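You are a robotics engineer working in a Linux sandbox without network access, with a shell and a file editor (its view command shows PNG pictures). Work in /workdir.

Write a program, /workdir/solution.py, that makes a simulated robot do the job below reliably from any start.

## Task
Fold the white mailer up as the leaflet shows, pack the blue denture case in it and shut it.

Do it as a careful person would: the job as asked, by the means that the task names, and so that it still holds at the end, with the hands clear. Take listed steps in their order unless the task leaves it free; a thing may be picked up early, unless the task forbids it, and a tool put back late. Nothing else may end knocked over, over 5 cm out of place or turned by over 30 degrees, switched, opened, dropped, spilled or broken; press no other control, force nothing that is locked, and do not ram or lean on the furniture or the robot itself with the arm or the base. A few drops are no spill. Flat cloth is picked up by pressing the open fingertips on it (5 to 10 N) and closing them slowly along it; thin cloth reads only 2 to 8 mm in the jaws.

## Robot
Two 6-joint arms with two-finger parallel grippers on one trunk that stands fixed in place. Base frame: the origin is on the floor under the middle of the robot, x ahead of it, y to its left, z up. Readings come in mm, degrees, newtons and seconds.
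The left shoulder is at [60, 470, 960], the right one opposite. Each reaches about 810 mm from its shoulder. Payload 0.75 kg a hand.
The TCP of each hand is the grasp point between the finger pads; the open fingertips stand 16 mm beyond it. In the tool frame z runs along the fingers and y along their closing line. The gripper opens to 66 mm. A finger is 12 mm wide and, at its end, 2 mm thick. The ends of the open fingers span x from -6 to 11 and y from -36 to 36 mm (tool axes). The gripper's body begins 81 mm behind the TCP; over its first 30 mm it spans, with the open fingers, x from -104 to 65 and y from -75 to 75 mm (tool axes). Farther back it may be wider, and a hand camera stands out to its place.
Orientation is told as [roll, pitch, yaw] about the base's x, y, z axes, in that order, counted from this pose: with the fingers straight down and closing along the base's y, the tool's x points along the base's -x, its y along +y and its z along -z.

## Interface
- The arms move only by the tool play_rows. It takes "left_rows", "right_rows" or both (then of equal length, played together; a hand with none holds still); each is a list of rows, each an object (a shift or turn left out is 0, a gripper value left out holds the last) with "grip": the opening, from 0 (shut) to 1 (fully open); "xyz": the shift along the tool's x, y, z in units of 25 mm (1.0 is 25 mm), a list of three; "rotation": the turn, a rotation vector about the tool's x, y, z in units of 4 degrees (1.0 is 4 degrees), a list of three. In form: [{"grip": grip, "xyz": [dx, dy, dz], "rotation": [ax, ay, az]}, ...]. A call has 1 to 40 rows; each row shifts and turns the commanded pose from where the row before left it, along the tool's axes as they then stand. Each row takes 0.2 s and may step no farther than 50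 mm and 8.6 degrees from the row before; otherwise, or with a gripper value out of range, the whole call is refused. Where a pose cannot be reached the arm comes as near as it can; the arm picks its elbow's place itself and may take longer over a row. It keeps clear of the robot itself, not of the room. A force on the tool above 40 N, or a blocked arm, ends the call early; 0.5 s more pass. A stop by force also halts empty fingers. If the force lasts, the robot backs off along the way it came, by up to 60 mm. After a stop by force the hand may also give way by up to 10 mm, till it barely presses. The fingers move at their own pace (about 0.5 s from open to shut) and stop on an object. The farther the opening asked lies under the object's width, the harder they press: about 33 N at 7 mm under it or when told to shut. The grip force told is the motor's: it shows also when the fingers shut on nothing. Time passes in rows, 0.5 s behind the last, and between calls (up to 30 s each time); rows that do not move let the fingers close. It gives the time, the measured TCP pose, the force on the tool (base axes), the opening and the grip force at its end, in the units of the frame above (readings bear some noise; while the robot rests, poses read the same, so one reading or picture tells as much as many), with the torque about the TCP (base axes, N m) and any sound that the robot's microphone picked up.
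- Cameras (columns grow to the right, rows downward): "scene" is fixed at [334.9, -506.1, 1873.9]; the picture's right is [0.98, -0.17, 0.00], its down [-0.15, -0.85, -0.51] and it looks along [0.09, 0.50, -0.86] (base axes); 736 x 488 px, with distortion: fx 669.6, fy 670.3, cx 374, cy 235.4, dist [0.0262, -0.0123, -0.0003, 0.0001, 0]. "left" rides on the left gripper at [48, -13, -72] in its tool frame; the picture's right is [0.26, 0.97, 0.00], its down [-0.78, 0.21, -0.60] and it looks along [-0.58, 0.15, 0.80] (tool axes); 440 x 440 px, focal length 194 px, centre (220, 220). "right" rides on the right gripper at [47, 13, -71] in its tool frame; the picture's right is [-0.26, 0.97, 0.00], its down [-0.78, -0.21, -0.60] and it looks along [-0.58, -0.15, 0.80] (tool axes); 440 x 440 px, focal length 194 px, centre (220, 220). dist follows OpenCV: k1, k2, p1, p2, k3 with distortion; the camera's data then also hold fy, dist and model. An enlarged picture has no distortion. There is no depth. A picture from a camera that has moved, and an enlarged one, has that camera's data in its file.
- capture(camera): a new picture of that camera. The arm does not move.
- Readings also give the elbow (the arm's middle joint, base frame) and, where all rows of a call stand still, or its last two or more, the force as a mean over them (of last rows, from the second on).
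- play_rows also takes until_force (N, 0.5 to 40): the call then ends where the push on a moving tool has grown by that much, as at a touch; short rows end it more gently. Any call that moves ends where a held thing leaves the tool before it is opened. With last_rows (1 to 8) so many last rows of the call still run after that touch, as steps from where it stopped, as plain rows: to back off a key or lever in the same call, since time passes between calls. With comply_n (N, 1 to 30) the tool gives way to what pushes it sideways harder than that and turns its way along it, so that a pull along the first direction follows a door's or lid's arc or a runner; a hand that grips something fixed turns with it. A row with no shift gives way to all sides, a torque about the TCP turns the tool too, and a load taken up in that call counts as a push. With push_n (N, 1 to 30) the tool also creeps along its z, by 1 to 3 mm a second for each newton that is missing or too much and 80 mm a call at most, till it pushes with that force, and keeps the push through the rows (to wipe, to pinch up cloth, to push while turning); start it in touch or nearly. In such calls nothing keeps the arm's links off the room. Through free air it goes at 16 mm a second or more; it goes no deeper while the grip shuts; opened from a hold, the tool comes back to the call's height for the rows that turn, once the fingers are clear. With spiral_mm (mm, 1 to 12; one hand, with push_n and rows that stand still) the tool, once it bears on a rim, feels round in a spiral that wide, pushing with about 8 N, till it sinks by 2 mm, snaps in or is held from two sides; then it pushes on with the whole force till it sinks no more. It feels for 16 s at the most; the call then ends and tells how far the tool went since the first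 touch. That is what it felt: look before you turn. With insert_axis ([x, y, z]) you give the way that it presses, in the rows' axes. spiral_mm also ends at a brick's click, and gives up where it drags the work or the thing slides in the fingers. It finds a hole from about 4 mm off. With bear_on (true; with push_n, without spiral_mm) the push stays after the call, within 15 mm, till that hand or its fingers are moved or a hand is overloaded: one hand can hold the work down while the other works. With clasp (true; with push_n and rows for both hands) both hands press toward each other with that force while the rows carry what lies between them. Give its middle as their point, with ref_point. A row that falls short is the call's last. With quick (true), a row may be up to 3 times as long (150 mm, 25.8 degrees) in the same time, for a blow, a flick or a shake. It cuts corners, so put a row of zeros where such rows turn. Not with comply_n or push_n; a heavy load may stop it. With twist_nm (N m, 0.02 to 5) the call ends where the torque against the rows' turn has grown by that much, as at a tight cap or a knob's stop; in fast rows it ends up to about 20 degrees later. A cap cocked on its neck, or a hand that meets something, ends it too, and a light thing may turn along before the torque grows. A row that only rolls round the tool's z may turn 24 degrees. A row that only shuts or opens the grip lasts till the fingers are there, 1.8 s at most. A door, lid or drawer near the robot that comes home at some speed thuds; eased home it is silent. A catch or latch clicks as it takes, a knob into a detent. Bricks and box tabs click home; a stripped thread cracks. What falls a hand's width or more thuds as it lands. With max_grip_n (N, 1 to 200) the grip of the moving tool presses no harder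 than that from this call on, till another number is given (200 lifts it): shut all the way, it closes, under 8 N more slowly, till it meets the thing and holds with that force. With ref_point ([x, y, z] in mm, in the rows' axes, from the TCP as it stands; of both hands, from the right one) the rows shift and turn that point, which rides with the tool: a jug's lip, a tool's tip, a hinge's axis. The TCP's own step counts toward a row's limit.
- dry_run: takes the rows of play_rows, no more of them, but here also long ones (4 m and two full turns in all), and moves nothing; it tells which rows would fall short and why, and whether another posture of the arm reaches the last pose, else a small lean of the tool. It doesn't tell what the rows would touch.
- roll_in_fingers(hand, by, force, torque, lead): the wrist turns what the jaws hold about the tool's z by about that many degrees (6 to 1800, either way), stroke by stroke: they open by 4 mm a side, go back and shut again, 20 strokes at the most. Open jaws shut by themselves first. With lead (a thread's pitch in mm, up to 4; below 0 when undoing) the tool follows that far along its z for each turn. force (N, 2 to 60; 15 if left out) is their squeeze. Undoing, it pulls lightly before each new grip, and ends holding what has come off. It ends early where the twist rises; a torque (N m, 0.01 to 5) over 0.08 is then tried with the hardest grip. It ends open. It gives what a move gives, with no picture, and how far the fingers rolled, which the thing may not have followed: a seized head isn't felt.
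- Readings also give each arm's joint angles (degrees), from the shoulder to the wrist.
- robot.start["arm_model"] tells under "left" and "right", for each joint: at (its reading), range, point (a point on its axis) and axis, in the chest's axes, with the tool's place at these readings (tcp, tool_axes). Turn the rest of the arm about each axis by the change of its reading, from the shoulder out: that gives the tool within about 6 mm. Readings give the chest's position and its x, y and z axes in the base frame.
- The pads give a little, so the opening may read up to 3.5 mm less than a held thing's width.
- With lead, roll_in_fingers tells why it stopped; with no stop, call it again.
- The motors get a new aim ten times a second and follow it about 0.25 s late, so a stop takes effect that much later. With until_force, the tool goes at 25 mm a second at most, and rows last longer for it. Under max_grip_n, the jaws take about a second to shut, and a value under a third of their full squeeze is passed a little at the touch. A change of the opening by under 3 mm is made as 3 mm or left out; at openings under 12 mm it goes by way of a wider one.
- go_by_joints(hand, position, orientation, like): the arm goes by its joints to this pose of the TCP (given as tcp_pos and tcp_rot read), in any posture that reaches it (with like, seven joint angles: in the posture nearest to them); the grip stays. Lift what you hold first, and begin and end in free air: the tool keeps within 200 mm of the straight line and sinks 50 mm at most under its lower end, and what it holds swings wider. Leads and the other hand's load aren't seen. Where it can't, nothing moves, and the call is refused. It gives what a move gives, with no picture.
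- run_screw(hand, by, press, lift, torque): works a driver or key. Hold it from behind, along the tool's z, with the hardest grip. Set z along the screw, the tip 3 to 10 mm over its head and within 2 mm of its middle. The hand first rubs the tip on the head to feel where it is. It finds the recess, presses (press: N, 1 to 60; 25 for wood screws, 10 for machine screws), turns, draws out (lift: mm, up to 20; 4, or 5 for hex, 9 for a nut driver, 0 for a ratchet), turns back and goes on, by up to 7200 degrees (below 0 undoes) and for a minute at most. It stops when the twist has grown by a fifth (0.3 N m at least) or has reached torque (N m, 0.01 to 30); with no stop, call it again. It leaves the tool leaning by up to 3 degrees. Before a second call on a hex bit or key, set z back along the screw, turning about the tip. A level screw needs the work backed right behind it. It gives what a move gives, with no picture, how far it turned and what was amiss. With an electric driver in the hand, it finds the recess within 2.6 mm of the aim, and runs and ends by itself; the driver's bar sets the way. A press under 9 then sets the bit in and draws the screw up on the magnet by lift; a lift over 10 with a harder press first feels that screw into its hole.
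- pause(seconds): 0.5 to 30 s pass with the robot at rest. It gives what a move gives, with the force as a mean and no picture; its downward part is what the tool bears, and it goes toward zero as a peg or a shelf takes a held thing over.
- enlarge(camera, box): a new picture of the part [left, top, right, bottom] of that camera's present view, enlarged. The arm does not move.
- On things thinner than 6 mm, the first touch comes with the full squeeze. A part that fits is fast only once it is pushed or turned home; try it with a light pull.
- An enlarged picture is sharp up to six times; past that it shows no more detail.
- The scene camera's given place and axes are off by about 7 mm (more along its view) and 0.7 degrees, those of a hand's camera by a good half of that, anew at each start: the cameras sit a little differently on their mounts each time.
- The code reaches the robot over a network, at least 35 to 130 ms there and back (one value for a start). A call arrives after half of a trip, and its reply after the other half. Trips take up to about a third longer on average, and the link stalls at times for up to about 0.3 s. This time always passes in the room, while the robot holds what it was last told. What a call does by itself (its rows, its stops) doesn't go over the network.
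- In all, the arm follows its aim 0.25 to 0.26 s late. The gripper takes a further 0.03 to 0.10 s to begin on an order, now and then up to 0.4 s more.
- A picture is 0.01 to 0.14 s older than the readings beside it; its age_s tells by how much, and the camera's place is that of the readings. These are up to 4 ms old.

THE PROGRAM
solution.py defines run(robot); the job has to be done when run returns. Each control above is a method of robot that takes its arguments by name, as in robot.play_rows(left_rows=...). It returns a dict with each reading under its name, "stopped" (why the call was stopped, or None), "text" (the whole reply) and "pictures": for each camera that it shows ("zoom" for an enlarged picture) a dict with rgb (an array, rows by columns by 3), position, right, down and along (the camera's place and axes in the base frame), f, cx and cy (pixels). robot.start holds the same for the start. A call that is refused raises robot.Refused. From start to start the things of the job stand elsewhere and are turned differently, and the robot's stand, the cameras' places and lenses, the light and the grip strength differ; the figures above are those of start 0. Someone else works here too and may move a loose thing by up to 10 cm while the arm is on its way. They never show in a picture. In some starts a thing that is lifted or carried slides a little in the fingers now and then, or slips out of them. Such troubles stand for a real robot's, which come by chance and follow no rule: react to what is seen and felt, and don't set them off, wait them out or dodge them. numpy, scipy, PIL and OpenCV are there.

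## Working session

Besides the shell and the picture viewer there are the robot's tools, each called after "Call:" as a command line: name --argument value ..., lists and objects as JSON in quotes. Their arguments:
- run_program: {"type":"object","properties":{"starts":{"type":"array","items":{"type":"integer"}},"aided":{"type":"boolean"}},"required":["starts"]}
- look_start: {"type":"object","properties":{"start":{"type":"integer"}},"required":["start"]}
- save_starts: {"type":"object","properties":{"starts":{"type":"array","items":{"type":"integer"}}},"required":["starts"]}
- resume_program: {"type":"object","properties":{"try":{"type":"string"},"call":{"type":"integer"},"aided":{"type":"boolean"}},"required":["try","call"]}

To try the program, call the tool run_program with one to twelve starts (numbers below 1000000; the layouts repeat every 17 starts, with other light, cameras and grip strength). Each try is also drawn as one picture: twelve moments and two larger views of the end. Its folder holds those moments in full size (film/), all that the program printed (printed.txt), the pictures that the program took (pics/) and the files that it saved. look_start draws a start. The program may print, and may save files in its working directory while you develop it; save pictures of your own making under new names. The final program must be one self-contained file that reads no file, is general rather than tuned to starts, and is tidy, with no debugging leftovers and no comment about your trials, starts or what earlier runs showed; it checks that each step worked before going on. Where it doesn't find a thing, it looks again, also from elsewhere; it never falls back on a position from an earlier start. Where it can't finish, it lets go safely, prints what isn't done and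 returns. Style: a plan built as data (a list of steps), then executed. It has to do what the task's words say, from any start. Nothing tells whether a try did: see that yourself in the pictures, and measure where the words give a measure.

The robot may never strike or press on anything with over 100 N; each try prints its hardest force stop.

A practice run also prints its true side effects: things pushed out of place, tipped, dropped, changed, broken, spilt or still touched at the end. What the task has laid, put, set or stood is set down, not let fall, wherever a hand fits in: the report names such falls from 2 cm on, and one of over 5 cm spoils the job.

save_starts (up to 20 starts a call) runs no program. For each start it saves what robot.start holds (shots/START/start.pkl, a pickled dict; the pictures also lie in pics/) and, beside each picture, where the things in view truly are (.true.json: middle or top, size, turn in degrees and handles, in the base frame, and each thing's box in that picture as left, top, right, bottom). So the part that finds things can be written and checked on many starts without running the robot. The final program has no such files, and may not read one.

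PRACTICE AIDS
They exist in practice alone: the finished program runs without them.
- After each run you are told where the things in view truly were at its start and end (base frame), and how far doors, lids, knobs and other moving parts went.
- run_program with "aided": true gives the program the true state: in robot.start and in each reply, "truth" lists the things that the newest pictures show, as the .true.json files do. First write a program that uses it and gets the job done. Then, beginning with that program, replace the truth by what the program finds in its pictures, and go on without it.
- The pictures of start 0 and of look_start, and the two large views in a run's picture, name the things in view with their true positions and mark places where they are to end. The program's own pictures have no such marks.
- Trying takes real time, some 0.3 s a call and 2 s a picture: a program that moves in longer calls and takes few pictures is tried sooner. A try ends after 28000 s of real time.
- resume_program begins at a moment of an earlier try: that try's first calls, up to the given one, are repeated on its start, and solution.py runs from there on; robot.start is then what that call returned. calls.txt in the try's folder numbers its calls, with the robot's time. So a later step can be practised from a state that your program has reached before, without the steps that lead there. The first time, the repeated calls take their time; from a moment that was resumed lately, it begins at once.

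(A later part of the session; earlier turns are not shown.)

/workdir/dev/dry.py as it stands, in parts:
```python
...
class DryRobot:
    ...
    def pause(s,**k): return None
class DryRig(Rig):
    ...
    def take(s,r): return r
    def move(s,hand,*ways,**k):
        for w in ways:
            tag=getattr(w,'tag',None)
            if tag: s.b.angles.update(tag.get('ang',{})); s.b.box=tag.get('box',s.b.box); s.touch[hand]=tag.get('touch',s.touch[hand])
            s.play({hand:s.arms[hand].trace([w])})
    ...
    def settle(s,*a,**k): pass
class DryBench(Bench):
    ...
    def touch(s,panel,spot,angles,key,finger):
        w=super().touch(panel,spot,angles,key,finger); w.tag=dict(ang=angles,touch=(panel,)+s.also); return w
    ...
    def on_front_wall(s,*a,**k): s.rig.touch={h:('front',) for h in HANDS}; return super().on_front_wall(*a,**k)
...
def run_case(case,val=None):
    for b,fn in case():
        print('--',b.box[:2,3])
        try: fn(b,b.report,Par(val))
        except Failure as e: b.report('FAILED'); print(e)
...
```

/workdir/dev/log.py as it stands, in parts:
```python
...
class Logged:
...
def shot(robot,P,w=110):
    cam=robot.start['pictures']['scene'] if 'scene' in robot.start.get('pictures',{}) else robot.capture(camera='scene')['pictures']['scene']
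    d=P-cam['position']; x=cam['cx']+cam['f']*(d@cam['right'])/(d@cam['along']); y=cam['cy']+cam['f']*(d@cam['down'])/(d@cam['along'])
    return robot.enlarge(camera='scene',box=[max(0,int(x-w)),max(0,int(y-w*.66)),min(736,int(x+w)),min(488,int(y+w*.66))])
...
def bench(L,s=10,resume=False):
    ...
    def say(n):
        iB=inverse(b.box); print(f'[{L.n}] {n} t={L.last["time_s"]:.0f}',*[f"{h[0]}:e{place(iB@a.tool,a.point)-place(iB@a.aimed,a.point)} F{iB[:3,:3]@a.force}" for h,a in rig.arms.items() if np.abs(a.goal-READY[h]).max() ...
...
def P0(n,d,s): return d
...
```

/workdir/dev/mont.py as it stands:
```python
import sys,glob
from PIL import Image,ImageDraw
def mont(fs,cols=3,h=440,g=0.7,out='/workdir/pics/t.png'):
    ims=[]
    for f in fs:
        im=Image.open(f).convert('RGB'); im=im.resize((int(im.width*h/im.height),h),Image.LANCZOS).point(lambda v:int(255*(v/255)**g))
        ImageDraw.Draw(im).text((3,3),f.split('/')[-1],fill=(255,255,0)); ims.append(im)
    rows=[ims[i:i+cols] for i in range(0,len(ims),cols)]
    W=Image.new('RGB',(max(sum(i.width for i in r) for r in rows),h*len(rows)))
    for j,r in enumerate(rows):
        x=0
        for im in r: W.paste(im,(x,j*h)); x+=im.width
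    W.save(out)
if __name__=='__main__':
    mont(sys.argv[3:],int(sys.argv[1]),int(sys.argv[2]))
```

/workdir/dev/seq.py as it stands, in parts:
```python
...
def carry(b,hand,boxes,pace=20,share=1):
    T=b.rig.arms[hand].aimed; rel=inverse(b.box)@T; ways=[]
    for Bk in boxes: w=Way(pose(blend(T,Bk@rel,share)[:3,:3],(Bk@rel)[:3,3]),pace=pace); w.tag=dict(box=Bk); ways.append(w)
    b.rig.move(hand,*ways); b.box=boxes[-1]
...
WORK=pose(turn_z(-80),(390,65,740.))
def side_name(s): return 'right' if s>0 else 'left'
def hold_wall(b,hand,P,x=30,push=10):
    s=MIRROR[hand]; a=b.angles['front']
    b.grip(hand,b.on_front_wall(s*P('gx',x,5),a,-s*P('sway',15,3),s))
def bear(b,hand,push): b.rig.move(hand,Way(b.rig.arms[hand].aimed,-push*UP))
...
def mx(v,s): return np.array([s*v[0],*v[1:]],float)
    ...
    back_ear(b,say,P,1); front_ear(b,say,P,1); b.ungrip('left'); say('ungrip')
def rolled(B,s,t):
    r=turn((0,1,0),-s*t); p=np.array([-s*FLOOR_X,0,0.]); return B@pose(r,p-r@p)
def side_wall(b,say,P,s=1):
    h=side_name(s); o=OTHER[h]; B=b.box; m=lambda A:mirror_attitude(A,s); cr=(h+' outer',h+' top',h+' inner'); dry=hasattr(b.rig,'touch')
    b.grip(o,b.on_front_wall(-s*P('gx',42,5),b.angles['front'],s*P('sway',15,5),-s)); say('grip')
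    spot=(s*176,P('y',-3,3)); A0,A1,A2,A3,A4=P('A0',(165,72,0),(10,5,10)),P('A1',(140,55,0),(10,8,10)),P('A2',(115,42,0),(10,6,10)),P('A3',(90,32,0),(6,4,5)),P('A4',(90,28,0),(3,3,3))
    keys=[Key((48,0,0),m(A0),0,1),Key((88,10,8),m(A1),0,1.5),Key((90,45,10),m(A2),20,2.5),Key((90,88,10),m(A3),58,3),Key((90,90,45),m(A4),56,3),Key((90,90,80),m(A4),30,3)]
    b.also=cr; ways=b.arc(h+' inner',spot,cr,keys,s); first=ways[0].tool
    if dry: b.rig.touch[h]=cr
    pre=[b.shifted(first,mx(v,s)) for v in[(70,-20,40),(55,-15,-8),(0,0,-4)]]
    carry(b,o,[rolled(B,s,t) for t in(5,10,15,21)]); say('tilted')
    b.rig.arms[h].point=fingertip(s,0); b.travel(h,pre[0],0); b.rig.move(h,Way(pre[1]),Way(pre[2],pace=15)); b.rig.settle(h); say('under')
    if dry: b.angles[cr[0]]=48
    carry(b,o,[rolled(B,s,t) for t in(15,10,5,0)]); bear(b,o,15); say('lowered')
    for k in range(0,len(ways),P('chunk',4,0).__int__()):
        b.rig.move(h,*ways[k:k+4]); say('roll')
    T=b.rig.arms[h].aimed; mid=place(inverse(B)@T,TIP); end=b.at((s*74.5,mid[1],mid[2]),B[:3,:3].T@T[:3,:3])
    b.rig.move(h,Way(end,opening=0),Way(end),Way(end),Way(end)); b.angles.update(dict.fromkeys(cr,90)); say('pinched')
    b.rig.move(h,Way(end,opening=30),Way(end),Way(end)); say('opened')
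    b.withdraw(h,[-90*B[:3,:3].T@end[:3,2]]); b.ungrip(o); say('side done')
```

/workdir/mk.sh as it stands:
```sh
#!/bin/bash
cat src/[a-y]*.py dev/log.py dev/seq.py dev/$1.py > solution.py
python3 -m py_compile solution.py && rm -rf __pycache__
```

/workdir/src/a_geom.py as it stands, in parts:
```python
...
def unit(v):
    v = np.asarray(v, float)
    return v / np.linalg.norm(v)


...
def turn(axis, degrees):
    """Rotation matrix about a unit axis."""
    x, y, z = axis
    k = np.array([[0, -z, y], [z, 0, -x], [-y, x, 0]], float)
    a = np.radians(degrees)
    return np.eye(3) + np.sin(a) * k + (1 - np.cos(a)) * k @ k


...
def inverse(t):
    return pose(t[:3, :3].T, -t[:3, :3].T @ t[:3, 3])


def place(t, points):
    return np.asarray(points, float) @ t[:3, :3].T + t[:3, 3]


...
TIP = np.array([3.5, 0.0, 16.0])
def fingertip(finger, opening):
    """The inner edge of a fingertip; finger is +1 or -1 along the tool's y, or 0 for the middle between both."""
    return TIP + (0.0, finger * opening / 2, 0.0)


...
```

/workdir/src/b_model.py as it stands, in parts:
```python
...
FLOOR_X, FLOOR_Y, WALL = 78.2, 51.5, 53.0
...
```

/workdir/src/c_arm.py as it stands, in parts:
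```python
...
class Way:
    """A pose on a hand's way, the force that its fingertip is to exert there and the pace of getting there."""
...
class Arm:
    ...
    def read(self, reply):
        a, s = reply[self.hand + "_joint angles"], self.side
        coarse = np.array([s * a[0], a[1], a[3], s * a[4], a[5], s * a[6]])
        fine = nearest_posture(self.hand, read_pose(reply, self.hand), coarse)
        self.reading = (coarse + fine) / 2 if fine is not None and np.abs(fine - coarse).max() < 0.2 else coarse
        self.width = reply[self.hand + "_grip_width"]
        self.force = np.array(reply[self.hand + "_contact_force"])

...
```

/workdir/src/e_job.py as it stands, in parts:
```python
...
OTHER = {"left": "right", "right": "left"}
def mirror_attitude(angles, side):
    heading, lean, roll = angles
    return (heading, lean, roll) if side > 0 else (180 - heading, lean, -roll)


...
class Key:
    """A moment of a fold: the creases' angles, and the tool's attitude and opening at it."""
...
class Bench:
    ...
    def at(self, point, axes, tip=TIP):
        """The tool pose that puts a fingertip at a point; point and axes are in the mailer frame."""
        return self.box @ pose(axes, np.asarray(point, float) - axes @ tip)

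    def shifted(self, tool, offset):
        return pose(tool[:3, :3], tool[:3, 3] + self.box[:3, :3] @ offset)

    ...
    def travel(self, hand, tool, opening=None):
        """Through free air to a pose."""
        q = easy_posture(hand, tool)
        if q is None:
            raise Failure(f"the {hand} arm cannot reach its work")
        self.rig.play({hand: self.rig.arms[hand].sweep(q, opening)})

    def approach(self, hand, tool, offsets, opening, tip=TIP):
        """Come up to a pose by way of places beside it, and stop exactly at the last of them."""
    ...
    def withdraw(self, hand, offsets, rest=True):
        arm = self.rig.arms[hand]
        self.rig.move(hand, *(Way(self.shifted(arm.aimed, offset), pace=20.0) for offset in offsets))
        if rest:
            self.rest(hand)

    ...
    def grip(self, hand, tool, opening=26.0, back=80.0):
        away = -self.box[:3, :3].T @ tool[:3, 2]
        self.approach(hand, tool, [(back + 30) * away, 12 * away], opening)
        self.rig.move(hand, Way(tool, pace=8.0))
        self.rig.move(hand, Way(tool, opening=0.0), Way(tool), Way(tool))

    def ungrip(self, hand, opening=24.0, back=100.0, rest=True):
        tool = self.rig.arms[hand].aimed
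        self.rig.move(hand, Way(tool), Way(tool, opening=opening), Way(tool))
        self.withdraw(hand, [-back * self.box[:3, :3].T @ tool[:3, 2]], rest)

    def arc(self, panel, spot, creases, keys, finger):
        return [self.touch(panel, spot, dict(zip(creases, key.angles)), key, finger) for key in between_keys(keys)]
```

```bash
cd /workdir; python3 - <<'EOF'
s=open('dev/seq.py').read(); s=s[:s.index('def side_wall')]
s+='''def side_wall(b,say,P,s=1):
    h=side_name(s); o=OTHER[h]; B=b.box; m=lambda A:mirror_attitude(A,s); cr=(h+' outer',h+' top',h+' inner'); dry=hasattr(b.rig,'touch')
    b.grip(o,b.on_front_wall(-s*P('gx',36,4),b.angles['front'],s*P('sway',10,4),-s)); say('grip')
    spot=(s*176,P('y',-5,3)); A0,A1,A2,A3,A4=P('A0',(195,60,30),(8,4,12)),P('A1',(188,42,-30),(10,6,10)),P('A2',(165,30,-80),(10,5,10)),P('A3',(150,20,-120),(8,4,8)),P('A4',(135,18),(8,3))
    A4=(*A4,A4[0]-270)
    keys=[Key((20,0,0),m(A0),0,1),Key((88,10,8),m(A1),0,1.5),Key((90,45,10),m(A2),20,2.5),Key((90,88,10),m(A3),58,3),Key((90,90,45),m(A4),56,3),Key((90,90,80),m(A4),30,3)]
    b.also=cr; ways=b.arc(h+' inner',spot,cr,keys,-s); first=ways[0].tool
    if dry: b.rig.touch[h]=cr
    pre=[b.shifted(first,mx(v,s)) for v in[(60,5,50),(45,5,-2),(0,0,-2)]]
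    carry(b,o,[rolled(B,s,t) for t in(4,8,13)]); say('tilted')
    b.rig.arms[h].point=fingertip(-s,0); b.travel(h,pre[0],0); b.rig.move(h,Way(pre[1]),Way(pre[2],pace=15)); b.rig.settle(h); say('under')
    if dry: b.angles[cr[0]]=20
    carry(b,o,[rolled(B,s,t) for t in(8,4,0)]); bear(b,o,15); say('lowered')
    for k in range(0,len(ways),4):
        b.rig.move(h,*ways[k:k+4]); say('roll')
    T=b.rig.arms[h].aimed; mid=place(inverse(B)@T,TIP); end=b.at((s*74.5,mid[1],mid[2]),B[:3,:3].T@T[:3,:3])
    if dry: b.angles.update(dict.fromkeys(cr,90)); b.rig.move(h,Way(end,opening=14))
    else: b.rig.move(h,Way(end,opening=0),Way(end),Way(end),Way(end))
    b.angles.update(dict.fromkeys(cr,90)); say('pinched')
    b.rig.move(h,Way(end,opening=30),Way(end),Way(end)); say('opened')
    b.withdraw(h,[-90*B[:3,:3].T@end[:3,2]]); b.ungrip(o); say('side done')
'''
open('dev/seq.py','w').write(s)
EOF
cat > dev/d1.py <<'EOF'
exec(open('dev/dry.py').read()); exec(open('dev/seq.py').read())
E={f'{s} {e} ear':90 for s in('left','right') for e in('front','back')}
def case():
    yield DryBench(WORK,front=80,back=82,lid=5,**E),lambda b,say,P:side_wall(b,say,P,1)
    yield DryBench(WORK,front=88,back=88,lid=5,**E,**{'right outer':90,'right top':90,'right inner':90}),lambda b,say,P:side_wall(b,say,P,-1)
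run_case(case)
EOF
export OMP_NUM_THREADS=1 OPENBLAS_NUM_THREADS=1; python3 dev/d1.py
```

```text
-- [390.  65.]
grip           l joint=11 sing=32 | q [ -57.   30.  105.   10.   32. -164.]
tilted         l joint=13 !sing=13(@2/3) | q [ -54.   25.  117.   -5.   13. -149.]
under          r !bench=-2(@18/22) joint=17 | q [  24.   53.   85.   68.   69. -104.]
lowered        l joint=11 sing=20 | q [ -57.   30.  105.   10.   32. -164.]
roll           r !bench=0(@0/7) joint=17 | q [  28.   45.   88.   65.   64. -113.]
roll           r  | q [  35.   40.   85.   58.   57. -121.]
roll           r body=18 arms=62 | q [  43.   39.   81.   47.   49. -130.]
roll           r body=14 arms=27 sing=38 | q [  50.   39.   82.   28.   38. -134.]
roll           r body=13 !fing=-1(f+1/right front ear@2/4) !arms=10(rail@3/4) sing=37 | q [  53.   42.   78.   12.   39. -140.]
roll           r body=16 !arms=5(rail@3/4) sing=40 | q [  54.   44.   77.    4.   40. -139.]
roll           r body=18 !arms=5(rail@0/4) sing=38 | q [  54.   45.   79.    1.   38. -136.]
roll           r body=19 fing=5 !arms=14(rail@0/2) sing=37 | q [  54.   45.   80.    1.   37. -137.]
pinched        r body=19 !fing=1(f-1/right front ear@0/1) !arms=13(rail@0/1) sing=38 | q [  54.   45.   79.    1.   38. -137.]
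opened         r body=19 fing=8 !arms=13(rail@0/3) sing=38 | q [  54.   45.   79.    1.   38. -137.]
side done      l body=23 fing=6 !arms=13(rail@0/61) joint=11 sing=32 | q [-25. -22. 112.   0.  75.   0.]
-- [390.  65.]
grip           r joint=22 | q [ 58.  48.  68.   6.  55. 134.]
tilted         r joint=24 sing=40 | q [ 53.  42.  82.  24.  40. 117.]
under          l !bench=-2(@22/25) !leaf=-2(@20/25) | q [ -9.  39. 125. -85.  60. 132.]
lowered        r joint=22 | q [ 58.  48.  68.   6.  55. 134.]
roll           l !bench=0(@0/7) leaf=25 | q [-14.  27. 128. -83.  54. 137.]
roll           l sing=44 | q [-24.  19. 124. -77.  44. 140.]
roll           l body=16 arms=50 sing=32 | q [-35.  19. 118. -66.  32. 143.]
roll           l !body=5(rail/tuck@4/8) !arms=24(f+1@7/8) sing=19 | q [-45.  20. 115. -33.  19. 129.]
roll           l !body=3(cam/lid@2/4) !fing=-0(f-1/left front ear@2/4) !arms=8(rail@3/4) sing=19 | q [-48.  25. 111.  -5.  22. 122.]
roll           l !body=5(cam/left wing@0/4) !arms=7(rail@1/4) sing=23 | q [-49.  28. 110.   6.  23. 116.]
roll           l body=9 plate=40 !arms=5(rail@0/4) sing=23 | q [-49.  29. 111.  11.  23. 111.]
roll           l body=10 fing=6 plate=38 !arms=13(rail@0/2) sing=22 | q [-49.  29. 112.  12.  22. 111.]
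pinched        l body=11 !fing=1(f+1/left front ear@0/1) plate=39 !arms=13(rail@0/1) sing=22 | q [-49.  30. 111.  12.  22. 111.]
opened         l body=11 fing=8 plate=39 !arms=13(rail@2/3) sing=22 | q [-49.  30. 111.  12.  22. 111.]
side done      r body=13 fing=6 plate=39 !arms=13(rail@0/54) joint=22 sing=24 | q [ 25. -22. 112.   0.  75.   0.]
```

```bash
cd /workdir; sed -i "s/P('A0',(195,60,30),(8,4,12))/P('A0',(192,54,20),(8,4,12))/; s/b.on_front_wall(-s\*P('gx',36,4),b.angles\['front'\],s\*P('sway',10,4),-s))/b.on_front_wall(-s*P('gx',42,4),b.angles['front'],s*P('sway',10,4),-s,P('rad',30,3)))/" dev/seq.py; sed -i 's/^run_case(case)/optimise(case,gens=12,pop=16)/' dev/d1.py; export OMP_NUM_THREADS=1 OPENBLAS_NUM_THREADS=1; time python3 dev/d1.py | cut -c1-200
```

```text
cost 6.21 -> 4.15 {'gx': 44, 'sway': 15, 'rad': 34, 'y': -6, 'A0': [188, 47, 17], 'A1': [181, 42, -50], 'A2': [163, 31, -88], 'A3': [144, 22, -129], 'A4': [125, 20]}
-- [390.  65.]
grip           l joint=16 sing=24 fing=7 | q [ -55.   26.  112.    6.   24. -159.]
tilted         l fing=7 plate=42 joint=20 !sing=7(@2/3) | q [ -52.   23.  123.  -41.    7. -111.]
under          r bench=19 fing=7 | q [  28.   46.   93.   64.   53. -109.]
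lowered        l fing=7 plate=44 joint=16 !sing=12(@0/4) | q [ -55.   26.  112.    6.   24. -159.]
roll           r fing=7 bench=21 | q [  30.   39.   94.   60.   52. -120.]
roll           r fing=7 | q [  37.   36.   90.   56.   49. -133.]
roll           r body=23 fing=7 arms=67 sing=43 | q [  44.   37.   85.   49.   43. -144.]
roll           r body=16 fing=7 arms=39 sing=36 | q [  50.   38.   83.   29.   36. -142.]
roll           r body=15 !fing=-1(f+1/right front ear@2/4) !arms=21(rail@2/4) sing=34 | q [  53.   41.   81.   10.   35. -143.]
roll           r body=18 fing=7 !arms=21(rail@0/4) sing=36 | q [  55.   43.   80.   -1.   36. -135.]
roll           r body=22 fing=7 !arms=23(rail@0/4) sing=36 | q [  55.   44.   81.   -6.   36. -131.]
roll           r body=23 fing=6 arms=31 sing=35 | q [  55.   44.   82.   -6.   35. -131.]
pinched        r body=23 !fing=2(f-1/right front ear@0/1) arms=30 sing=35 | q [  55.   45.   81.   -6.   35. -131.]
opened         r body=23 fing=7 arms=30 sing=35 | q [  55.   45.   81.   -6.   35. -131.]
side done      l fing=7 arms=30 joint=16 sing=24 | q [-25. -22. 112.   0.  75.   0.]
-- [390.  65.]
grip           r fing=3 | q [ 56.  44.  76.  12.  48. 128.]
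tilted         r fing=3 sing=37 | q [ 51.  40.  88.  34.  37. 106.]
under          l bench=19 leaf=26 sing=44 fing=3 | q [-15.  31. 131. -90.  44. 139.]
lowered        r fing=3 sing=40 | q [ 56.  44.  76.  12.  48. 128.]
roll           l fing=3 bench=21 leaf=53 sing=41 | q [-19.  21. 132. -84.  41. 144.]
roll           l fing=3 joint=24 sing=35 | q [-28.  16. 127. -77.  35. 151.]
roll           l body=20 fing=3 arms=60 joint=16 sing=26 | q [-37.  18. 121. -70.  26. 159.]
roll           l body=12 fing=3 arms=41 joint=18 sing=17 | q [-45.  20. 116. -34.  17. 137.]
roll           l !body=5(cam/tuck@1/4) !fing=1(f-1/left front ear@2/4) !arms=22(rail@2/4) sing=16 | q [-49.  25. 113.   1.  19. 119.]
roll           l !body=7(cam/left wing@0/4) fing=3 plate=40 !arms=19(rail@1/4) sing=20 | q [-51.  28. 111.  16.  22. 106.]
roll           l body=14 fing=3 plate=33 !arms=22(rail@0/4) sing=23 | q [-51.  29. 111.  22.  23. 100.]
roll           l body=15 fing=3 plate=31 arms=30 sing=22 | q [-51.  29. 112.  23.  22.  99.]
pinched        l body=15 !fing=2(f+1/left front ear@0/1) plate=32 arms=29 sing=23 | q [-51.  30. 112.  22.  23.  99.]
opened         l body=15 fing=3 plate=32 arms=29 sing=23 | q [-51.  30. 112.  22.  23.  99.]
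side done      r body=19 fing=3 plate=32 arms=29 sing=24 | q [ 25. -22. 112.   0.  75.   0.]
real	1m14.125s
user	2m17.263s
sys	0m5.977s
```

```bash
cd /workdir; python3 - <<'EOF'
s=open('dev/seq.py').read()
s=s.replace("""    b.grip(o,b.on_front_wall(-s*P('gx',42,4),b.angles['front'],s*P('sway',10,4),-s,P('rad',30,3))); say('grip')
""","""    hold=lambda a:b.on_front_wall(-s*P('gx',43,4),a,s*P('sway',15,4),-s,P('rad',33,3))
    b.grip(o,hold(b.angles['front'])); b.angles['front']=89; b.rig.move(o,Way(hold(89))); say('grip')
""")
s=s.replace("P('A0',(192,54,20),(8,4,12)),P('A1',(188,42,-30),(10,6,10)),P('A2',(165,30,-80),(10,5,10)),P('A3',(150,20,-120),(8,4,8)),P('A4',(135,18),(8,3))","P('A0',(188,48,17),(8,4,12)),P('A1',(181,42,-50),(10,6,10)),P('A2',(163,31,-88),(10,5,10)),P('A3',(144,22,-129),(8,4,8)),P('A4',(125,20),(8,3))")
s=s.replace("r=turn((0,1,0),-s*t); p=np.array([-s*FLOOR_X,0,0.])","r=turn(unit((-.7,-s,0)),t); p=np.array([-s*FLOOR_X,FLOOR_Y,0.])")
s=s.replace("for t in(4,8,13)","for t in(5,10,14)")
open('dev/seq.py','w').write(s)
EOF
sed -i 's/^optimise(case.*/run_case(case)/' dev/d1.py; python3 dev/d1.py | cut -c1-200 | egrep -v '^(opened|pinched)'
cat > dev/e13.py <<'EOF'
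def main(L):
    b,look,say=bench(L,resume=True); look(); n=[0]
    def say2(t):
        say(t)
        if t in('under','lowered','pinched') or t=='roll' and n[0]%2: shot(L,b.box[:3,3]+(0,-40,40),120)
        n[0]+=t=='roll'
    side_wall(b,say2,P0,1); look(); say('end')
EOF
./mk.sh e13; tail -3 runs/028_start10/calls.txt
```

```text
-- [390.  65.]
grip           l joint=16 sing=24 fing=8 | q [ -51.   28.  107.  -12.   32. -141.]
tilted         l fing=8 sing=31 | q [ -43.   25.  112.  -43.   32. -109.]
under          r bench=18 joint=24 fing=8 | q [  27.   46.   92.   64.   55. -110.]
lowered        l fing=8 sing=31 | q [ -51.   28.  107.  -12.   32. -141.]
roll           r fing=8 bench=20 | q [  30.   39.   93.   61.   53. -120.]
roll           r fing=8 | q [  37.   36.   90.   56.   50. -133.]
roll           r body=23 fing=8 arms=59 sing=43 | q [  43.   37.   85.   49.   43. -144.]
roll           r body=16 fing=8 arms=39 sing=35 | q [  50.   38.   83.   29.   35. -142.]
roll           r body=15 !fing=2(f+1/right front ear@2/4) !arms=22(rail@3/4) sing=34 | q [  53.   41.   81.   10.   35. -143.]
roll           r body=16 fing=8 !arms=17(rail@2/4) sing=36 | q [  55.   43.   80.   -1.   36. -135.]
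roll           r body=22 fing=8 !arms=20(rail@0/4) sing=35 | q [  55.   44.   81.   -6.   35. -130.]
roll           r body=23 fing=6 arms=28 sing=34 | q [  55.   44.   82.   -6.   34. -131.]
side done      l fing=7 arms=28 sing=32 | q [-25. -22. 112.   0.  75.   0.]
-- [390.  65.]
grip           r fing=4 | q [ 55.  45.  74.  13.  50. 128.]
tilted         r fing=4 | q [ 49.  43.  77.  32.  52. 112.]
under          l bench=18 leaf=24 fing=4 | q [-14.  31. 131. -89.  46. 139.]
lowered        r fing=4 | q [ 55.  45.  74.  13.  50. 128.]
roll           l fing=4 bench=20 leaf=51 sing=42 | q [-19.  21. 131. -84.  42. 144.]
roll           l fing=4 joint=23 sing=36 | q [-27.  16. 127. -78.  36. 152.]
roll           l body=20 fing=4 arms=59 joint=15 sing=26 | q [-37.  18. 121. -70.  26. 160.]
roll           l body=11 fing=4 arms=39 joint=17 sing=17 | q [-45.  20. 116. -34.  17. 137.]
roll           l !body=4(cam/tuck@1/4) !fing=2(f-1/left front ear@2/4) !arms=22(rail@3/4) sing=16 | q [-48.  25. 113.   1.  19. 120.]
roll           l !body=7(cam/left wing@0/4) fing=4 plate=40 !arms=17(rail@2/4) sing=21 | q [-51.  28. 111.  17.  22. 106.]
roll           l body=13 fing=4 plate=33 !arms=20(rail@0/4) sing=23 | q [-51.  29. 111.  23.  23.  99.]
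roll           l body=15 fing=4 plate=31 arms=28 sing=22 | q [-51.  29. 113.  24.  22.  98.]
side done      r body=18 fing=4 plate=32 arms=28 sing=24 | q [ 25. -22. 112.   0.  75.   0.]
185 362.7 s play_rows
186 368.1 s play_rows
187 368.1 s capture
```

Call:
resume_program --try "028_start10" --call 187 --aided true

```text
start 10: the program ran to its end; ended at 425 s after 42 calls; force stops 0; side effects: none; picture: runs/029_start10/film.png
truly, at the start (base frame, mm): white mailer middle [429.0, 57.0, 741.0], turned -40.0 degrees; blue denture case middle [570.0, -127.0, 754.0], turned 92.0 degrees; white mailer inside top [431.0, 60.0, 743.0], turned -40.0 degrees; white mailer left back ear middle [404.0, 178.0, 741.0], turned to 0.0 degrees (shut 90.0, open 0.0); white mailer left wall top middle [325.0, 144.0, 741.0], turned to 0.0 degrees (shut 90.0, open 0.0); white mailer left outer wall middle [348.0, 125.0, 741.0], turned to -0.0 degrees (shut 90.0, open 0.0); white mailer left inner wall middle [303.0, 163.0, 741.0], turned to 0.0 degrees (shut 90.0, open 0.0); white mailer left lid wing middle [463.0, 231.0, 741.0], turned to 0.0 degrees (shut 90.0, open 0.0); white mailer back wall middle [479.0, 117.0, 741.0], turned to -0.0 degrees (shut 90.0, open 0.0); white mailer left front ear middle [305.0, 61.0, 741.0], turned to -0.0 degrees (shut 90.0, open 0.0); white mailer lid middle [528.0, 175.0, 741.0], turned to -0.0 degrees (shut 90.0, open 0.0); white mailer front wall middle [379.0, -2.0, 741.0], turned to 0.0 degrees (shut 90.0, open 0.0); white mailer tuck flap middle [575.0, 231.0, 741.0], turned to -0.0 degrees (shut 90.0, open 0.0); white mailer right front ear middle [454.0, -64.0, 741.0], turned to -0.0 degrees (shut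 90.0, open 0.0); white mailer right back ear middle [552.0, 53.0, 741.0], turned to 0.0 degrees (shut 90.0, open 0.0); white mailer right lid wing middle [594.0, 120.0, 741.0], turned to 0.0 degrees (shut 90.0, open 0.0)
truly, at the end (base frame, mm): white mailer middle [396.0, 68.0, 741.0], turned -78.0 degrees; blue denture case middle [570.0, -129.0, 754.0], turned 94.0 degrees; white mailer inside top [400.0, 69.0, 743.0], turned -78.0 degrees; white mailer left lid wing middle [461.0, 169.0, 840.0], turned to 1.5 degrees (shut 90.0, open 0.0); white mailer tuck flap middle [495.0, 88.0, 909.0], turned to 0.0 degrees (shut 90.0, open 0.0); white mailer left inner wall middle [363.0, 228.0, 744.0], turned to 1.3 degrees (shut 90.0, open 0.0); white mailer left wall top middle [369.0, 200.0, 742.0], turned to 1.3 degrees (shut 90.0, open 0.0); white mailer left back ear middle [421.0, 150.0, 773.0], turned to 88.1 degrees (shut 90.0, open 0.0); white mailer left front ear middle [349.0, 132.0, 770.0], turned to 96.9 degrees (shut 90.0, open 0.0); white mailer left outer wall middle [375.0, 171.0, 742.0], turned to 0.7 degrees (shut 90.0, open 0.0); white mailer lid middle [478.0, 85.0, 839.0], turned to 9.5 degrees (shut 90.0, open 0.0); leaflet middle [621.0, 400.0, 873.0], turned -53.0 degrees; white mailer right inner wall middle [417.0, -34.0, 815.0], turned to 12.6 degrees (shut 90.0, open 0.0); white mailer front wall middle [342.0, 57.0, 767.0], turned to 81.4 degrees (shut 90.0, open 0.0); white mailer back wall middle [457.0, 81.0, 766.0], turned to 67.0 degrees (shut 90.0, open 0.0); white mailer right wall top middle [419.0, -40.0, 787.0], turned to 39.4 degrees (shut 90.0, open 0.0)
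truly, parts that move: white mailer left back ear turns from 90 (shut) to 0 (open) degrees: 0 at the start, -1.2 to 149.1 on the way, 88.1 at the end; white mailer left wall top turns from 90 (shut) to 0 (open) degrees: 0 at the start, 0 to 1.6 on the way, 1.3 at the end; white mailer left outer wall turns from 90 (shut) to 0 (open) degrees: -0 at the start, -0 to 7.3 on the way, 0.7 at the end; white mailer left inner wall turns from 90 (shut) to 0 (open) degrees: 0 at the start, 0 to 1.3 on the way, 1.3 at the end; white mailer left lid wing turns from 90 (shut) to 0 (open) degrees: 0 at the start, 0 to 1.5 on the way, 1.5 at the end; white mailer back wall turns from 90 (shut) to 0 (open) degrees: -0 at the start, -0 to 83.1 on the way, 67 at the end; white mailer left front ear turns from 90 (shut) to 0 (open) degrees: -0 at the start, -1 to 163.2 on the way, 96.9 at the end; white mailer lid turns from 90 (shut) to 0 (open) degrees: -0 at the start, -0 to 10.5 on the way, 9.5 at the end
99 riw=6 row=11 rwt=6
[22] roll t=396 l:e[-1.4 -1.3 -1.2] F[ 0.4  0.8 15.1] r:e[-4.5  2.3  2.9] F[-0.5  2.6 -1.9] [394.0, 66.0, 743.0] y-78.0 t2 bw=67 fw=88 lbe=88 lfe=97 liw=1 llw=2 low=1 lwt=1 lid=10 rbe=89 rfe=99 riw=9 row=34 rwt=10
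[23] roll t=398 l:e[-1.7 -1.4 -1.2] F[ 0.1  0.7 14.9] r:e[-8.5 -2.3  3.1] F[ 0.7 -0.  -1.9] [394.0, 66.0, 742.0] y-78.0 t0 bw=67 fw=87 lbe=88 lfe=97 liw=1 llw=2 low=1 lwt=1 lid=10 rbe=89 rfe=99 riw=8 row=68 rwt=8
[25] roll t=401 l:e[-1.3 -1.3 -1. ] F[ 0.1 -0.  14.3] r:e[-5.8  0.6  3.8] F[-1.9  5.2 -2.1] [394.0, 66.0, 742.0] y-78.0 t0 bw=67 fw=87 lbe=88 lfe=97 liw=1 llw=2 low=1 lwt=1 lid=10 rbe=91 rfe=99 riw=10 row=91 rwt=11
[26] roll t=402 l:e[-1.4 -1.2 -1. ] F[ 0.8  0.4 14. ] r:e[-5.4  0.2  2.9] F[ 2.7 -2.4  2.2] [394.0, 66.0, 742.0] y-78.0 t0 bw=67 fw=87 lbe=88 lfe=97 liw=1 llw=2 low=1 lwt=1 lid=10 rbe=94 rfe=99 riw=14 row=91 rwt=38
[28] roll t=404 l:e[-1.4 -1.1 -1.1] F[ 2.7  1.9 10.6] r:e[-21.   -8.1  19.3] F[  3.8 -10.8  19.1] [394.0, 66.0, 741.0] y-78.0 t0 bw=68 fw=86 lbe=88 lfe=97 liw=1 llw=2 low=1 lwt=1 lid=10 rbe=104 rfe=102 riw=10 row=91 rwt=72
[29] roll t=405 l:e[-1.6 -0.4 -1.2] F[ 3.6  2.4 10.5] r:e[-32.1 -10.8  36.6] F[ -0.9 -13.5  26.1] [394.0, 66.0, 741.0] y-78.0 t0 bw=67 fw=86 lbe=88 lfe=97 liw=1 llw=2 low=1 lwt=1 lid=10 rbe=103 rfe=99 riw=12 row=91 rwt=72
[31] roll t=406 l:e[-2.   0.2 -1.2] F[ 2.9  1.9 11.1] r:e[-35.3  -5.6  46.7] F[ -1.2 -14.4  34.2] [395.0, 68.0, 741.0] y-77.0 t0 bw=67 fw=86 lbe=88 lfe=97 liw=1 llw=2 low=1 lwt=1 lid=10 rbe=105 rfe=110 riw=23 row=91 rwt=70
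[32] roll t=407 l:e[-2.2  0.5 -1.3] F[ 4.5  2.9 11.4] r:e[-35.6  -1.8  48.4] F[ -5.2 -10.2  24.8] [397.0, 69.0, 741.0] y-76.0 t0 bw=67 fw=85 lbe=88 lfe=97 liw=1 llw=2 low=1 lwt=1 lid=10 rbe=106 rfe=115 riw=24 row=92 rwt=69
[34] pinched t=409 l:e[-3.3  3.  -1.7] F[ 1.8  2.3 11.1] r:e[-22.9   6.   43.5] F[ 12.7 -15.4  29.6] [400.0, 72.0, 741.0] y-75.0 t0 bw=68 fw=85 lbe=88 lfe=97 liw=1 llw=2 low=1 lwt=1 lid=10 rbe=112 rfe=162 riw=30 row=94 rwt=67
[36] opened t=410 l:e[-3.3  2.9 -1.7] F[ 2.3  2.3 11.9] r:e[-35.7   4.7  47.7] F[ 0.4 -6.1 27.1] [400.0, 72.0, 741.0] y-75.0 t0 bw=67 fw=85 lbe=88 lfe=97 liw=1 llw=2 low=1 lwt=1 lid=10 rbe=107 rfe=129 riw=29 row=93 rwt=68
[41] side done t=425 [396.0, 68.0, 741.0] y-78.0 t0 bw=67 fw=81 lbe=88 lfe=97 liw=1 llw=2 low=1 lwt=1 lid=10 rbe=77 rfe=99 riw=13 row=52 rwt=39
[42] end t=425 [396.0, 68.0, 741.0] y-78.0 t0 bw=67 fw=81 lbe=88 lfe=97 liw=1 llw=2 low=1 lwt=1 lid=10 rbe=77 rfe=99 riw=13 row=52 rwt=39
```

```bash
cd /workdir; cut -c1-260 runs/029_start10/printed.txt | head -5; python3 dev/mont.py 3 330 runs/029_start10/pics/*zoom.png
```

```text
[11] grip t=382 l:e[ 1.3 -2.  -0.3] F[-2.6 -1.8  1.9] [392.0, 62.0, 742.0] y-80.0 t0 bw=67 fw=88 lbe=88 lfe=97 llw=2 low=1 lid=10 rbe=89 rfe=99 row=1
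[12] tilted t=384 l:e[ 0.7 -0.4  0.6] F[ 2.8  1.9 -2.3] [395.0, 66.0, 766.0] y-79.0 t13 bw=67 fw=89 lbe=88 lfe=97 liw=1 llw=2 low=7 lwt=2 lid=10 rbe=89 rfe=99 row=1
[17] under t=392 l:e[ 0.6 -1.2  1. ] F[ 1.7  1.7 -1.6] r:e[-0.9 -1.   0.7] F[-0.1  0.7 -2.1] [394.0, 66.0, 766.0] y-79.0 t13 bw=67 fw=89 lbe=88 lfe=97 liw=1 llw=2 low=7 lwt=2 lid=10 rbe=89 rfe=99 row=1
[20] lowered t=394 l:e[-1.3 -0.8 -0.7] F[ 0.7  0.4 13.7] r:e[-1.  -0.1  0.8] F[-0.6  2.7 -3.2] [394.0, 66.0, 742.0] y-78.0 t0 bw=67 fw=87 lbe=88 lfe=97 liw=1 llw=2 low=1 lwt=1 lid=10 rbe=89 rfe=99 riw=6 row=11 rwt=6
[22] roll t=396 l:e[-1.4 -1.3 -1.2] F[ 0.4  0.8 15.1] r:e[-4.5  2.3  2.9] F[-0.5  2.6 -1.9] [394.0, 66.0, 743.0] y-78.0 t2 bw=67 fw=88 lbe=88 lfe=97 liw=1 llw=2 low=1 lwt=1 lid=10 rbe=89 rfe=99 riw=9 row=34 rwt=10
```

View /workdir/pics/t.png

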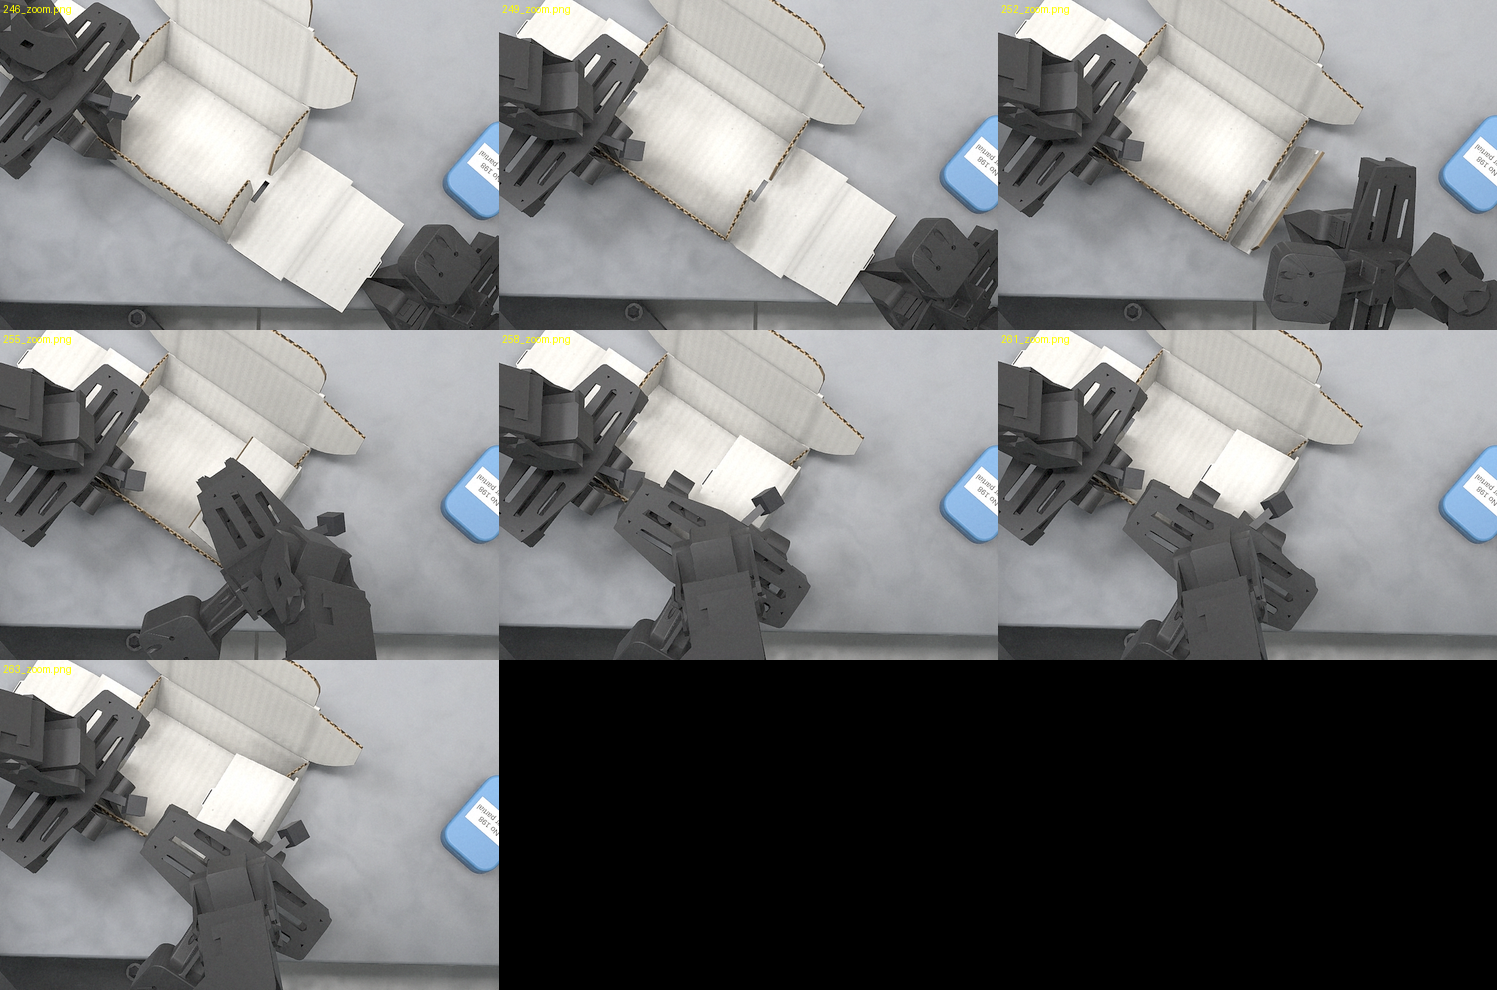

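```bash
cd /workdir; cat > dev/e14.py <<'EOF'
def main(L):
    b,look,say=bench(L,resume=True); look()
    for s,z in((1,66),(-1,76)):
        o=side_name(-s); hold_wall(b,o,P0); bear(b,o,10); look(); say('grip')
        h=side_name(s); n=h+' back ear'; spot=(s*113,z); m=lambda A:mirror_attitude(A,s)
        A0,A1,A2=(195,45,28),(180,50,40),(172,56,55)
        keys=[Key((-4,),m(A0)),Key((12,),m(A0),0,1),Key((85,),m(A1),0,1.5),Key((152,),m(A2),0,2)]
        ways=b.arc(n,spot,(n,),keys,0)
        b.approach(h,ways[0].tool,[mx((60,15,90),s),mx((30,8,15),s),(0,4,0)],0)
        def brief():
            T=L.truth; a=b.rig.arms[h]; iB=inverse(b.box); print('  ',place(iB@a.tool,a.point),place(iB@a.tool,a.point)-place(iB@a.aimed,a.point),[T[k]['now'] for k in('back wall','lid',h+' lid wing',n)])
        b.rig.move(h,*ways[:9]); brief()
        for k in range(9,len(ways),2): b.rig.move(h,*ways[k:k+2]); brief()
        b.rig.take(b.rig.robot.pause(seconds=8)); brief()
        b.rig.move(h,*b.arc(n,spot,(n,),[Key((152,),m(A2)),Key((85,),m(A1)),Key((76,),m(A1))],0)); brief()
        b.withdraw(h,[mx((20,0,15),s),mx((70,-10,90),s)]); b.ungrip(o); look(); say('ear off')
EOF
./mk.sh e14; sed -n 113,117p runs/028_start10/calls.txt
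```

```text
113 208.0 s play_rows
114 212.5 s play_rows
115 212.6 s capture
116 217.2 s play_rows
117 218.5 s play_rows
```

Call:
resume_program --try "028_start10" --call 115 --aided true

```text
start 10: the program ran to its end; ended at 316 s after 61 calls; force stops 0; side effects: none; picture: runs/030_start10/film.png
truly, at the start (base frame, mm): white mailer middle [429.0, 57.0, 741.0], turned -40.0 degrees; blue denture case middle [570.0, -127.0, 754.0], turned 92.0 degrees; white mailer inside top [431.0, 60.0, 743.0], turned -40.0 degrees; white mailer left back ear middle [404.0, 178.0, 741.0], turned to 0.0 degrees (shut 90.0, open 0.0); white mailer left wall top middle [325.0, 144.0, 741.0], turned to 0.0 degrees (shut 90.0, open 0.0); white mailer left outer wall middle [348.0, 125.0, 741.0], turned to -0.0 degrees (shut 90.0, open 0.0); white mailer left inner wall middle [303.0, 163.0, 741.0], turned to 0.0 degrees (shut 90.0, open 0.0); white mailer left lid wing middle [463.0, 231.0, 741.0], turned to 0.0 degrees (shut 90.0, open 0.0); white mailer back wall middle [479.0, 117.0, 741.0], turned to -0.0 degrees (shut 90.0, open 0.0); white mailer left front ear middle [305.0, 61.0, 741.0], turned to -0.0 degrees (shut 90.0, open 0.0); white mailer lid middle [528.0, 175.0, 741.0], turned to -0.0 degrees (shut 90.0, open 0.0); white mailer front wall middle [379.0, -2.0, 741.0], turned to 0.0 degrees (shut 90.0, open 0.0); white mailer tuck flap middle [575.0, 231.0, 741.0], turned to -0.0 degrees (shut 90.0, open 0.0); white mailer right front ear middle [454.0, -64.0, 741.0], turned to -0.0 degrees (shut 90.0, open 0.0); white mailer right back ear middle [552.0, 53.0, 741.0], turned to 0.0 degrees (shut 90.0, open 0.0); white mailer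 right lid wing middle [594.0, 120.0, 741.0], turned to 0.0 degrees (shut 90.0, open 0.0)
truly, at the end (base frame, mm): white mailer middle [391.0, 62.0, 741.0], turned -80.0 degrees; blue denture case middle [570.0, -129.0, 754.0], turned 94.0 degrees; white mailer inside top [395.0, 63.0, 743.0], turned -80.0 degrees; white mailer left lid wing middle [461.0, 162.0, 839.0], turned to 1.5 degrees (shut 90.0, open 0.0); white mailer left inner wall middle [362.0, 223.0, 743.0], turned to -0.0 degrees (shut 90.0, open 0.0); white mailer tuck flap middle [495.0, 80.0, 908.0], turned to 0.0 degrees (shut 90.0, open 0.0); white mailer left front ear middle [319.0, 148.0, 766.0], turned to -1.0 degrees (shut 90.0, open 0.0); white mailer left wall top middle [367.0, 195.0, 742.0], turned to 0.1 degrees (shut 90.0, open 0.0); white mailer left back ear middle [419.0, 142.0, 774.0], turned to 91.8 degrees (shut 90.0, open 0.0); white mailer left outer wall middle [373.0, 165.0, 742.0], turned to 0.7 degrees (shut 90.0, open 0.0); leaflet middle [621.0, 400.0, 873.0], turned -53.0 degrees; white mailer lid middle [476.0, 77.0, 838.0], turned to 10.0 degrees (shut 90.0, open 0.0); white mailer front wall middle [336.0, 52.0, 767.0], turned to 79.3 degrees (shut 90.0, open 0.0); white mailer right inner wall middle [420.0, -99.0, 743.0], turned to 0.2 degrees (shut 90.0, open 0.0); white mailer back wall middle [453.0, 73.0, 766.0], turned to 65.2 degrees (shut 90.0, open 0.0); white mailer right front ear middle [353.0, -44.0, 766.0], turned to -1.0 degrees (shut 90.0, open 0.0)
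truly, parts that move: white mailer left back ear turns from 90 (shut) to 0 (open) degrees: 0 at the start, -1.2 to 154.8 on the way, 91.8 at the end; white mailer left wall top turns from 90 (shut) to 0 (open) degrees: 0 at the start, 0 to 0.1 on the way, 0.1 at the end; white mailer left outer wall turns from 90 (shut) to 0 (open) degrees: -0 at the start, -0 to 0.7 on the way, 0.7 at the end; white mailer left inner wall turns from 90 (shut) to 0 (open) degrees: 0 at the start, 0 to 0 on the way, -0 at the end; white mailer left lid wing turns from 90 (shut) to 0 (open) degrees: 0 at the start, 0 to 1.5 on the way, 1.5 at the end; white mailer back wall turns from 90 (shut) to 0 (open) degrees: -0 at the start, -0 to 83.5 on the way, 65.2 at the end; white mailer left front ear turns from 90 (shut) to 0 (open) degrees: -0 at the start, -1 to -0 on the way, -1 at the end; white mailer lid turns from 90 (shut) to 0 (open) degrees: -0 at the start, -0 to 10.5 on the way, 10 at the end
[12] grip t=226 l:e[-1.1  2.4 -0.1] F[-2.5 -1.2 10.6] [391.0, 61.0, 742.0] y-80.0 t0 bw=81 fw=80 lbe=-1 lfe=-1 llw=2 lid=10 rbe=-1 rfe=-1
   [91.  19.3 24.1] [-6.5 -4.   3.5] [83.5, 10.1, 0.0, 69.5]
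   [80.  13.1 25.9] [-8.3 -5.1  4.5] [83.5, 10.1, 0.0, 87.5]
   [71.4 11.4 23.5] [-6.2 -4.6  1.8] [81.3, 10.1, 0.0, 99.7]
   [61.5 13.2 25.6] [-5.2 -3.6  4. ] [78.2, 10.1, 0.0, 112.8]
   [52.4 20.  26. ] [-3.9 -0.6  4.9] [75.6, 10.1, 0.0, 127.6]
   [48.  29.9 24.7] [0.1 3.2 4.7] [72.5, 10.1, 0.0, 142.3]
   [47.  34.8 24.6] [2.6 4.2 5.2] [70.5, 10.1, 0.0, 148.7]
   [46.1 35.4 24.5] [1.7 4.7 5.1] [70.5, 10.1, 0.0, 150.2]
   [88.2 17.8 25.8] [-0.4 -0.6  4.5] [70.5, 10.1, 0.0, 88.9]
[32] ear off t=265 [391.0, 61.0, 741.0] y-80.0 t0 bw=70 fw=80 lbe=-1 lfe=-1 llw=2 lid=10 rbe=89 rfe=-1
[41] grip t=277 r:e[-0.6 -0.6  1.1] F[ 0.1 -1.8 10.4] [391.0, 62.0, 742.0] y-80.0 t0 bw=71 fw=80 lbe=-1 lfe=-1 llw=2 lid=10 rbe=89 rfe=-1
   [-97.6  27.7  35. ] [ 0.3 -2.9  0.2] [83.0, 10.1, 1.5, 54.3]
   [-86.8  23.7  38. ] [ 1.6 -2.1  1.5] [82.9, 10.0, 1.5, 78.3]
   [-74.9  20.6  38.5] [ 2.8 -3.   1.3] [79.7, 10.0, 1.5, 99.4]
   [-65.   22.4  37. ] [ 1.4 -2.   0.1] [74.7, 10.0, 1.5, 114.5]
   [-56.   28.9  37.1] [0.1 0.7 1.4] [70.3, 10.0, 1.5, 129.6]
   [-49.4  37.5  35. ] [-1.7  3.4  1.5] [67.2, 10.0, 1.5, 145.1]
   [-46.8  41.7  34.1] [-2.6  3.8  1.9] [65.9, 10.0, 1.5, 152.4]
   [-45.8  44.   34.8] [-1.6  6.1  2.6] [65.2, 10.0, 1.5, 154.8]
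   [-88.6  24.1  36.7] [ 0.2 -1.9  0.3] [65.2, 10.0, 1.5, 91.8]
[61] ear off t=316 [391.0, 62.0, 741.0] y-80.0 t0 bw=65 fw=79 lbe=92 lfe=-1 llw=2 low=1 lid=10 rbe=89 rfe=-1 row=1
```

```bash
cd /workdir; python3 - <<'EOF'
s=open('dev/seq.py').read()
s=s.replace("def rolled(B,s,t):","""def nudge(b,say,P,s=1):
    h=side_name(s); m=lambda A:mirror_attitude(A,s); A=P('N',(195,55,28),(5,3,8)); a0=b.angles['back']
    ways=b.arc(h+' wing',(s*95,150),('back',),[Key((55,),m(A)),Key((93,),m(A),0,.5)],0)
    b.approach(h,ways[0].tool,[mx((60,0,50),s),mx((30,0,15),s),(0,0,0)],0); say('behind')
    b.rig.move(h,*ways); say('nudged'); b.angles['back']=83
    b.withdraw(h,[(0,20,0),mx((50,20,20),s)],rest=False); say('nudge off')
def rolled(B,s,t):""")
s=s.replace("b.rig.move(o,Way(hold(89))); say('grip')","b.rig.move(o,Way(hold(89)))\n    if first: bear(b,o,10); nudge(b,say,P,s); bear(b,o,0)\n    say('grip')")
s=s.replace("def side_wall(b,say,P,s=1):","def side_wall(b,say,P,s=1,first=False):").replace("; first=ways[0].tool\n    if dry","; w0=ways[0].tool\n    if dry").replace("pre=[b.shifted(first,mx(v,s)) for v in[(60,5,50),(45,5,-2),(0,0,-2)]]","pre=[b.shifted(w0,mx(v,s)) for v in[(60,5,50),(45,5,-2),(-3,0,-2)]]")
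s=s.replace("for t in(5,10,14)","for t in(5,10,16)")
s=s.replace("keys=[Key((20,0,0),m(A0),0,1),Key((88,10,8),m(A1),0,1.5),Key((90,45,10),m(A2),20,2.5),Key((90,88,10),m(A3),58,3),Key((90,90,45),m(A4),56,3),Key((90,90,80),m(A4),30,3)]",
"keys=[Key((17,6,6),m(A0),0,.3),Key((88,10,8),m(A1),0,.7),Key((90,45,12),m(A2),20,1.2),Key((90,88,12),m(A3),58,1.5),Key((90,90,45),m(A4),56,1.5),Key((90,90,80),m(A4),30,1.5)]")
open('dev/seq.py','w').write(s)
EOF
sed -i 's/side_wall(b,say,P,1)/side_wall(b,say,P,1,True)/' dev/d1.py; python3 dev/d1.py | cut -c1-200 | head -9
sed -i 's/side_wall(b,say2,P0,1)/side_wall(b,say2,P0,1,True)/' dev/e13.py; ./mk.sh e13
```

```text
-- [390.  65.]
FAILED         l joint=16 sing=24 fing=8 | q [ -51.   28.  107.  -12.   32. -141.]
the right arm cannot reach its work
-- [390.  65.]
grip           r fing=4 | q [ 55.  45.  74.  13.  50. 128.]
tilted         r fing=4 | q [ 48.  43.  77.  35.  53. 109.]
under          l leaf=29 fing=4 | q [-15.  30. 131. -88.  45. 136.]
lowered        r body=18 fing=4 | q [ 55.  45.  74.  13.  50. 128.]
roll           l fing=4 leaf=55 sing=41 | q [-20.  20. 131. -83.  41. 144.]
```

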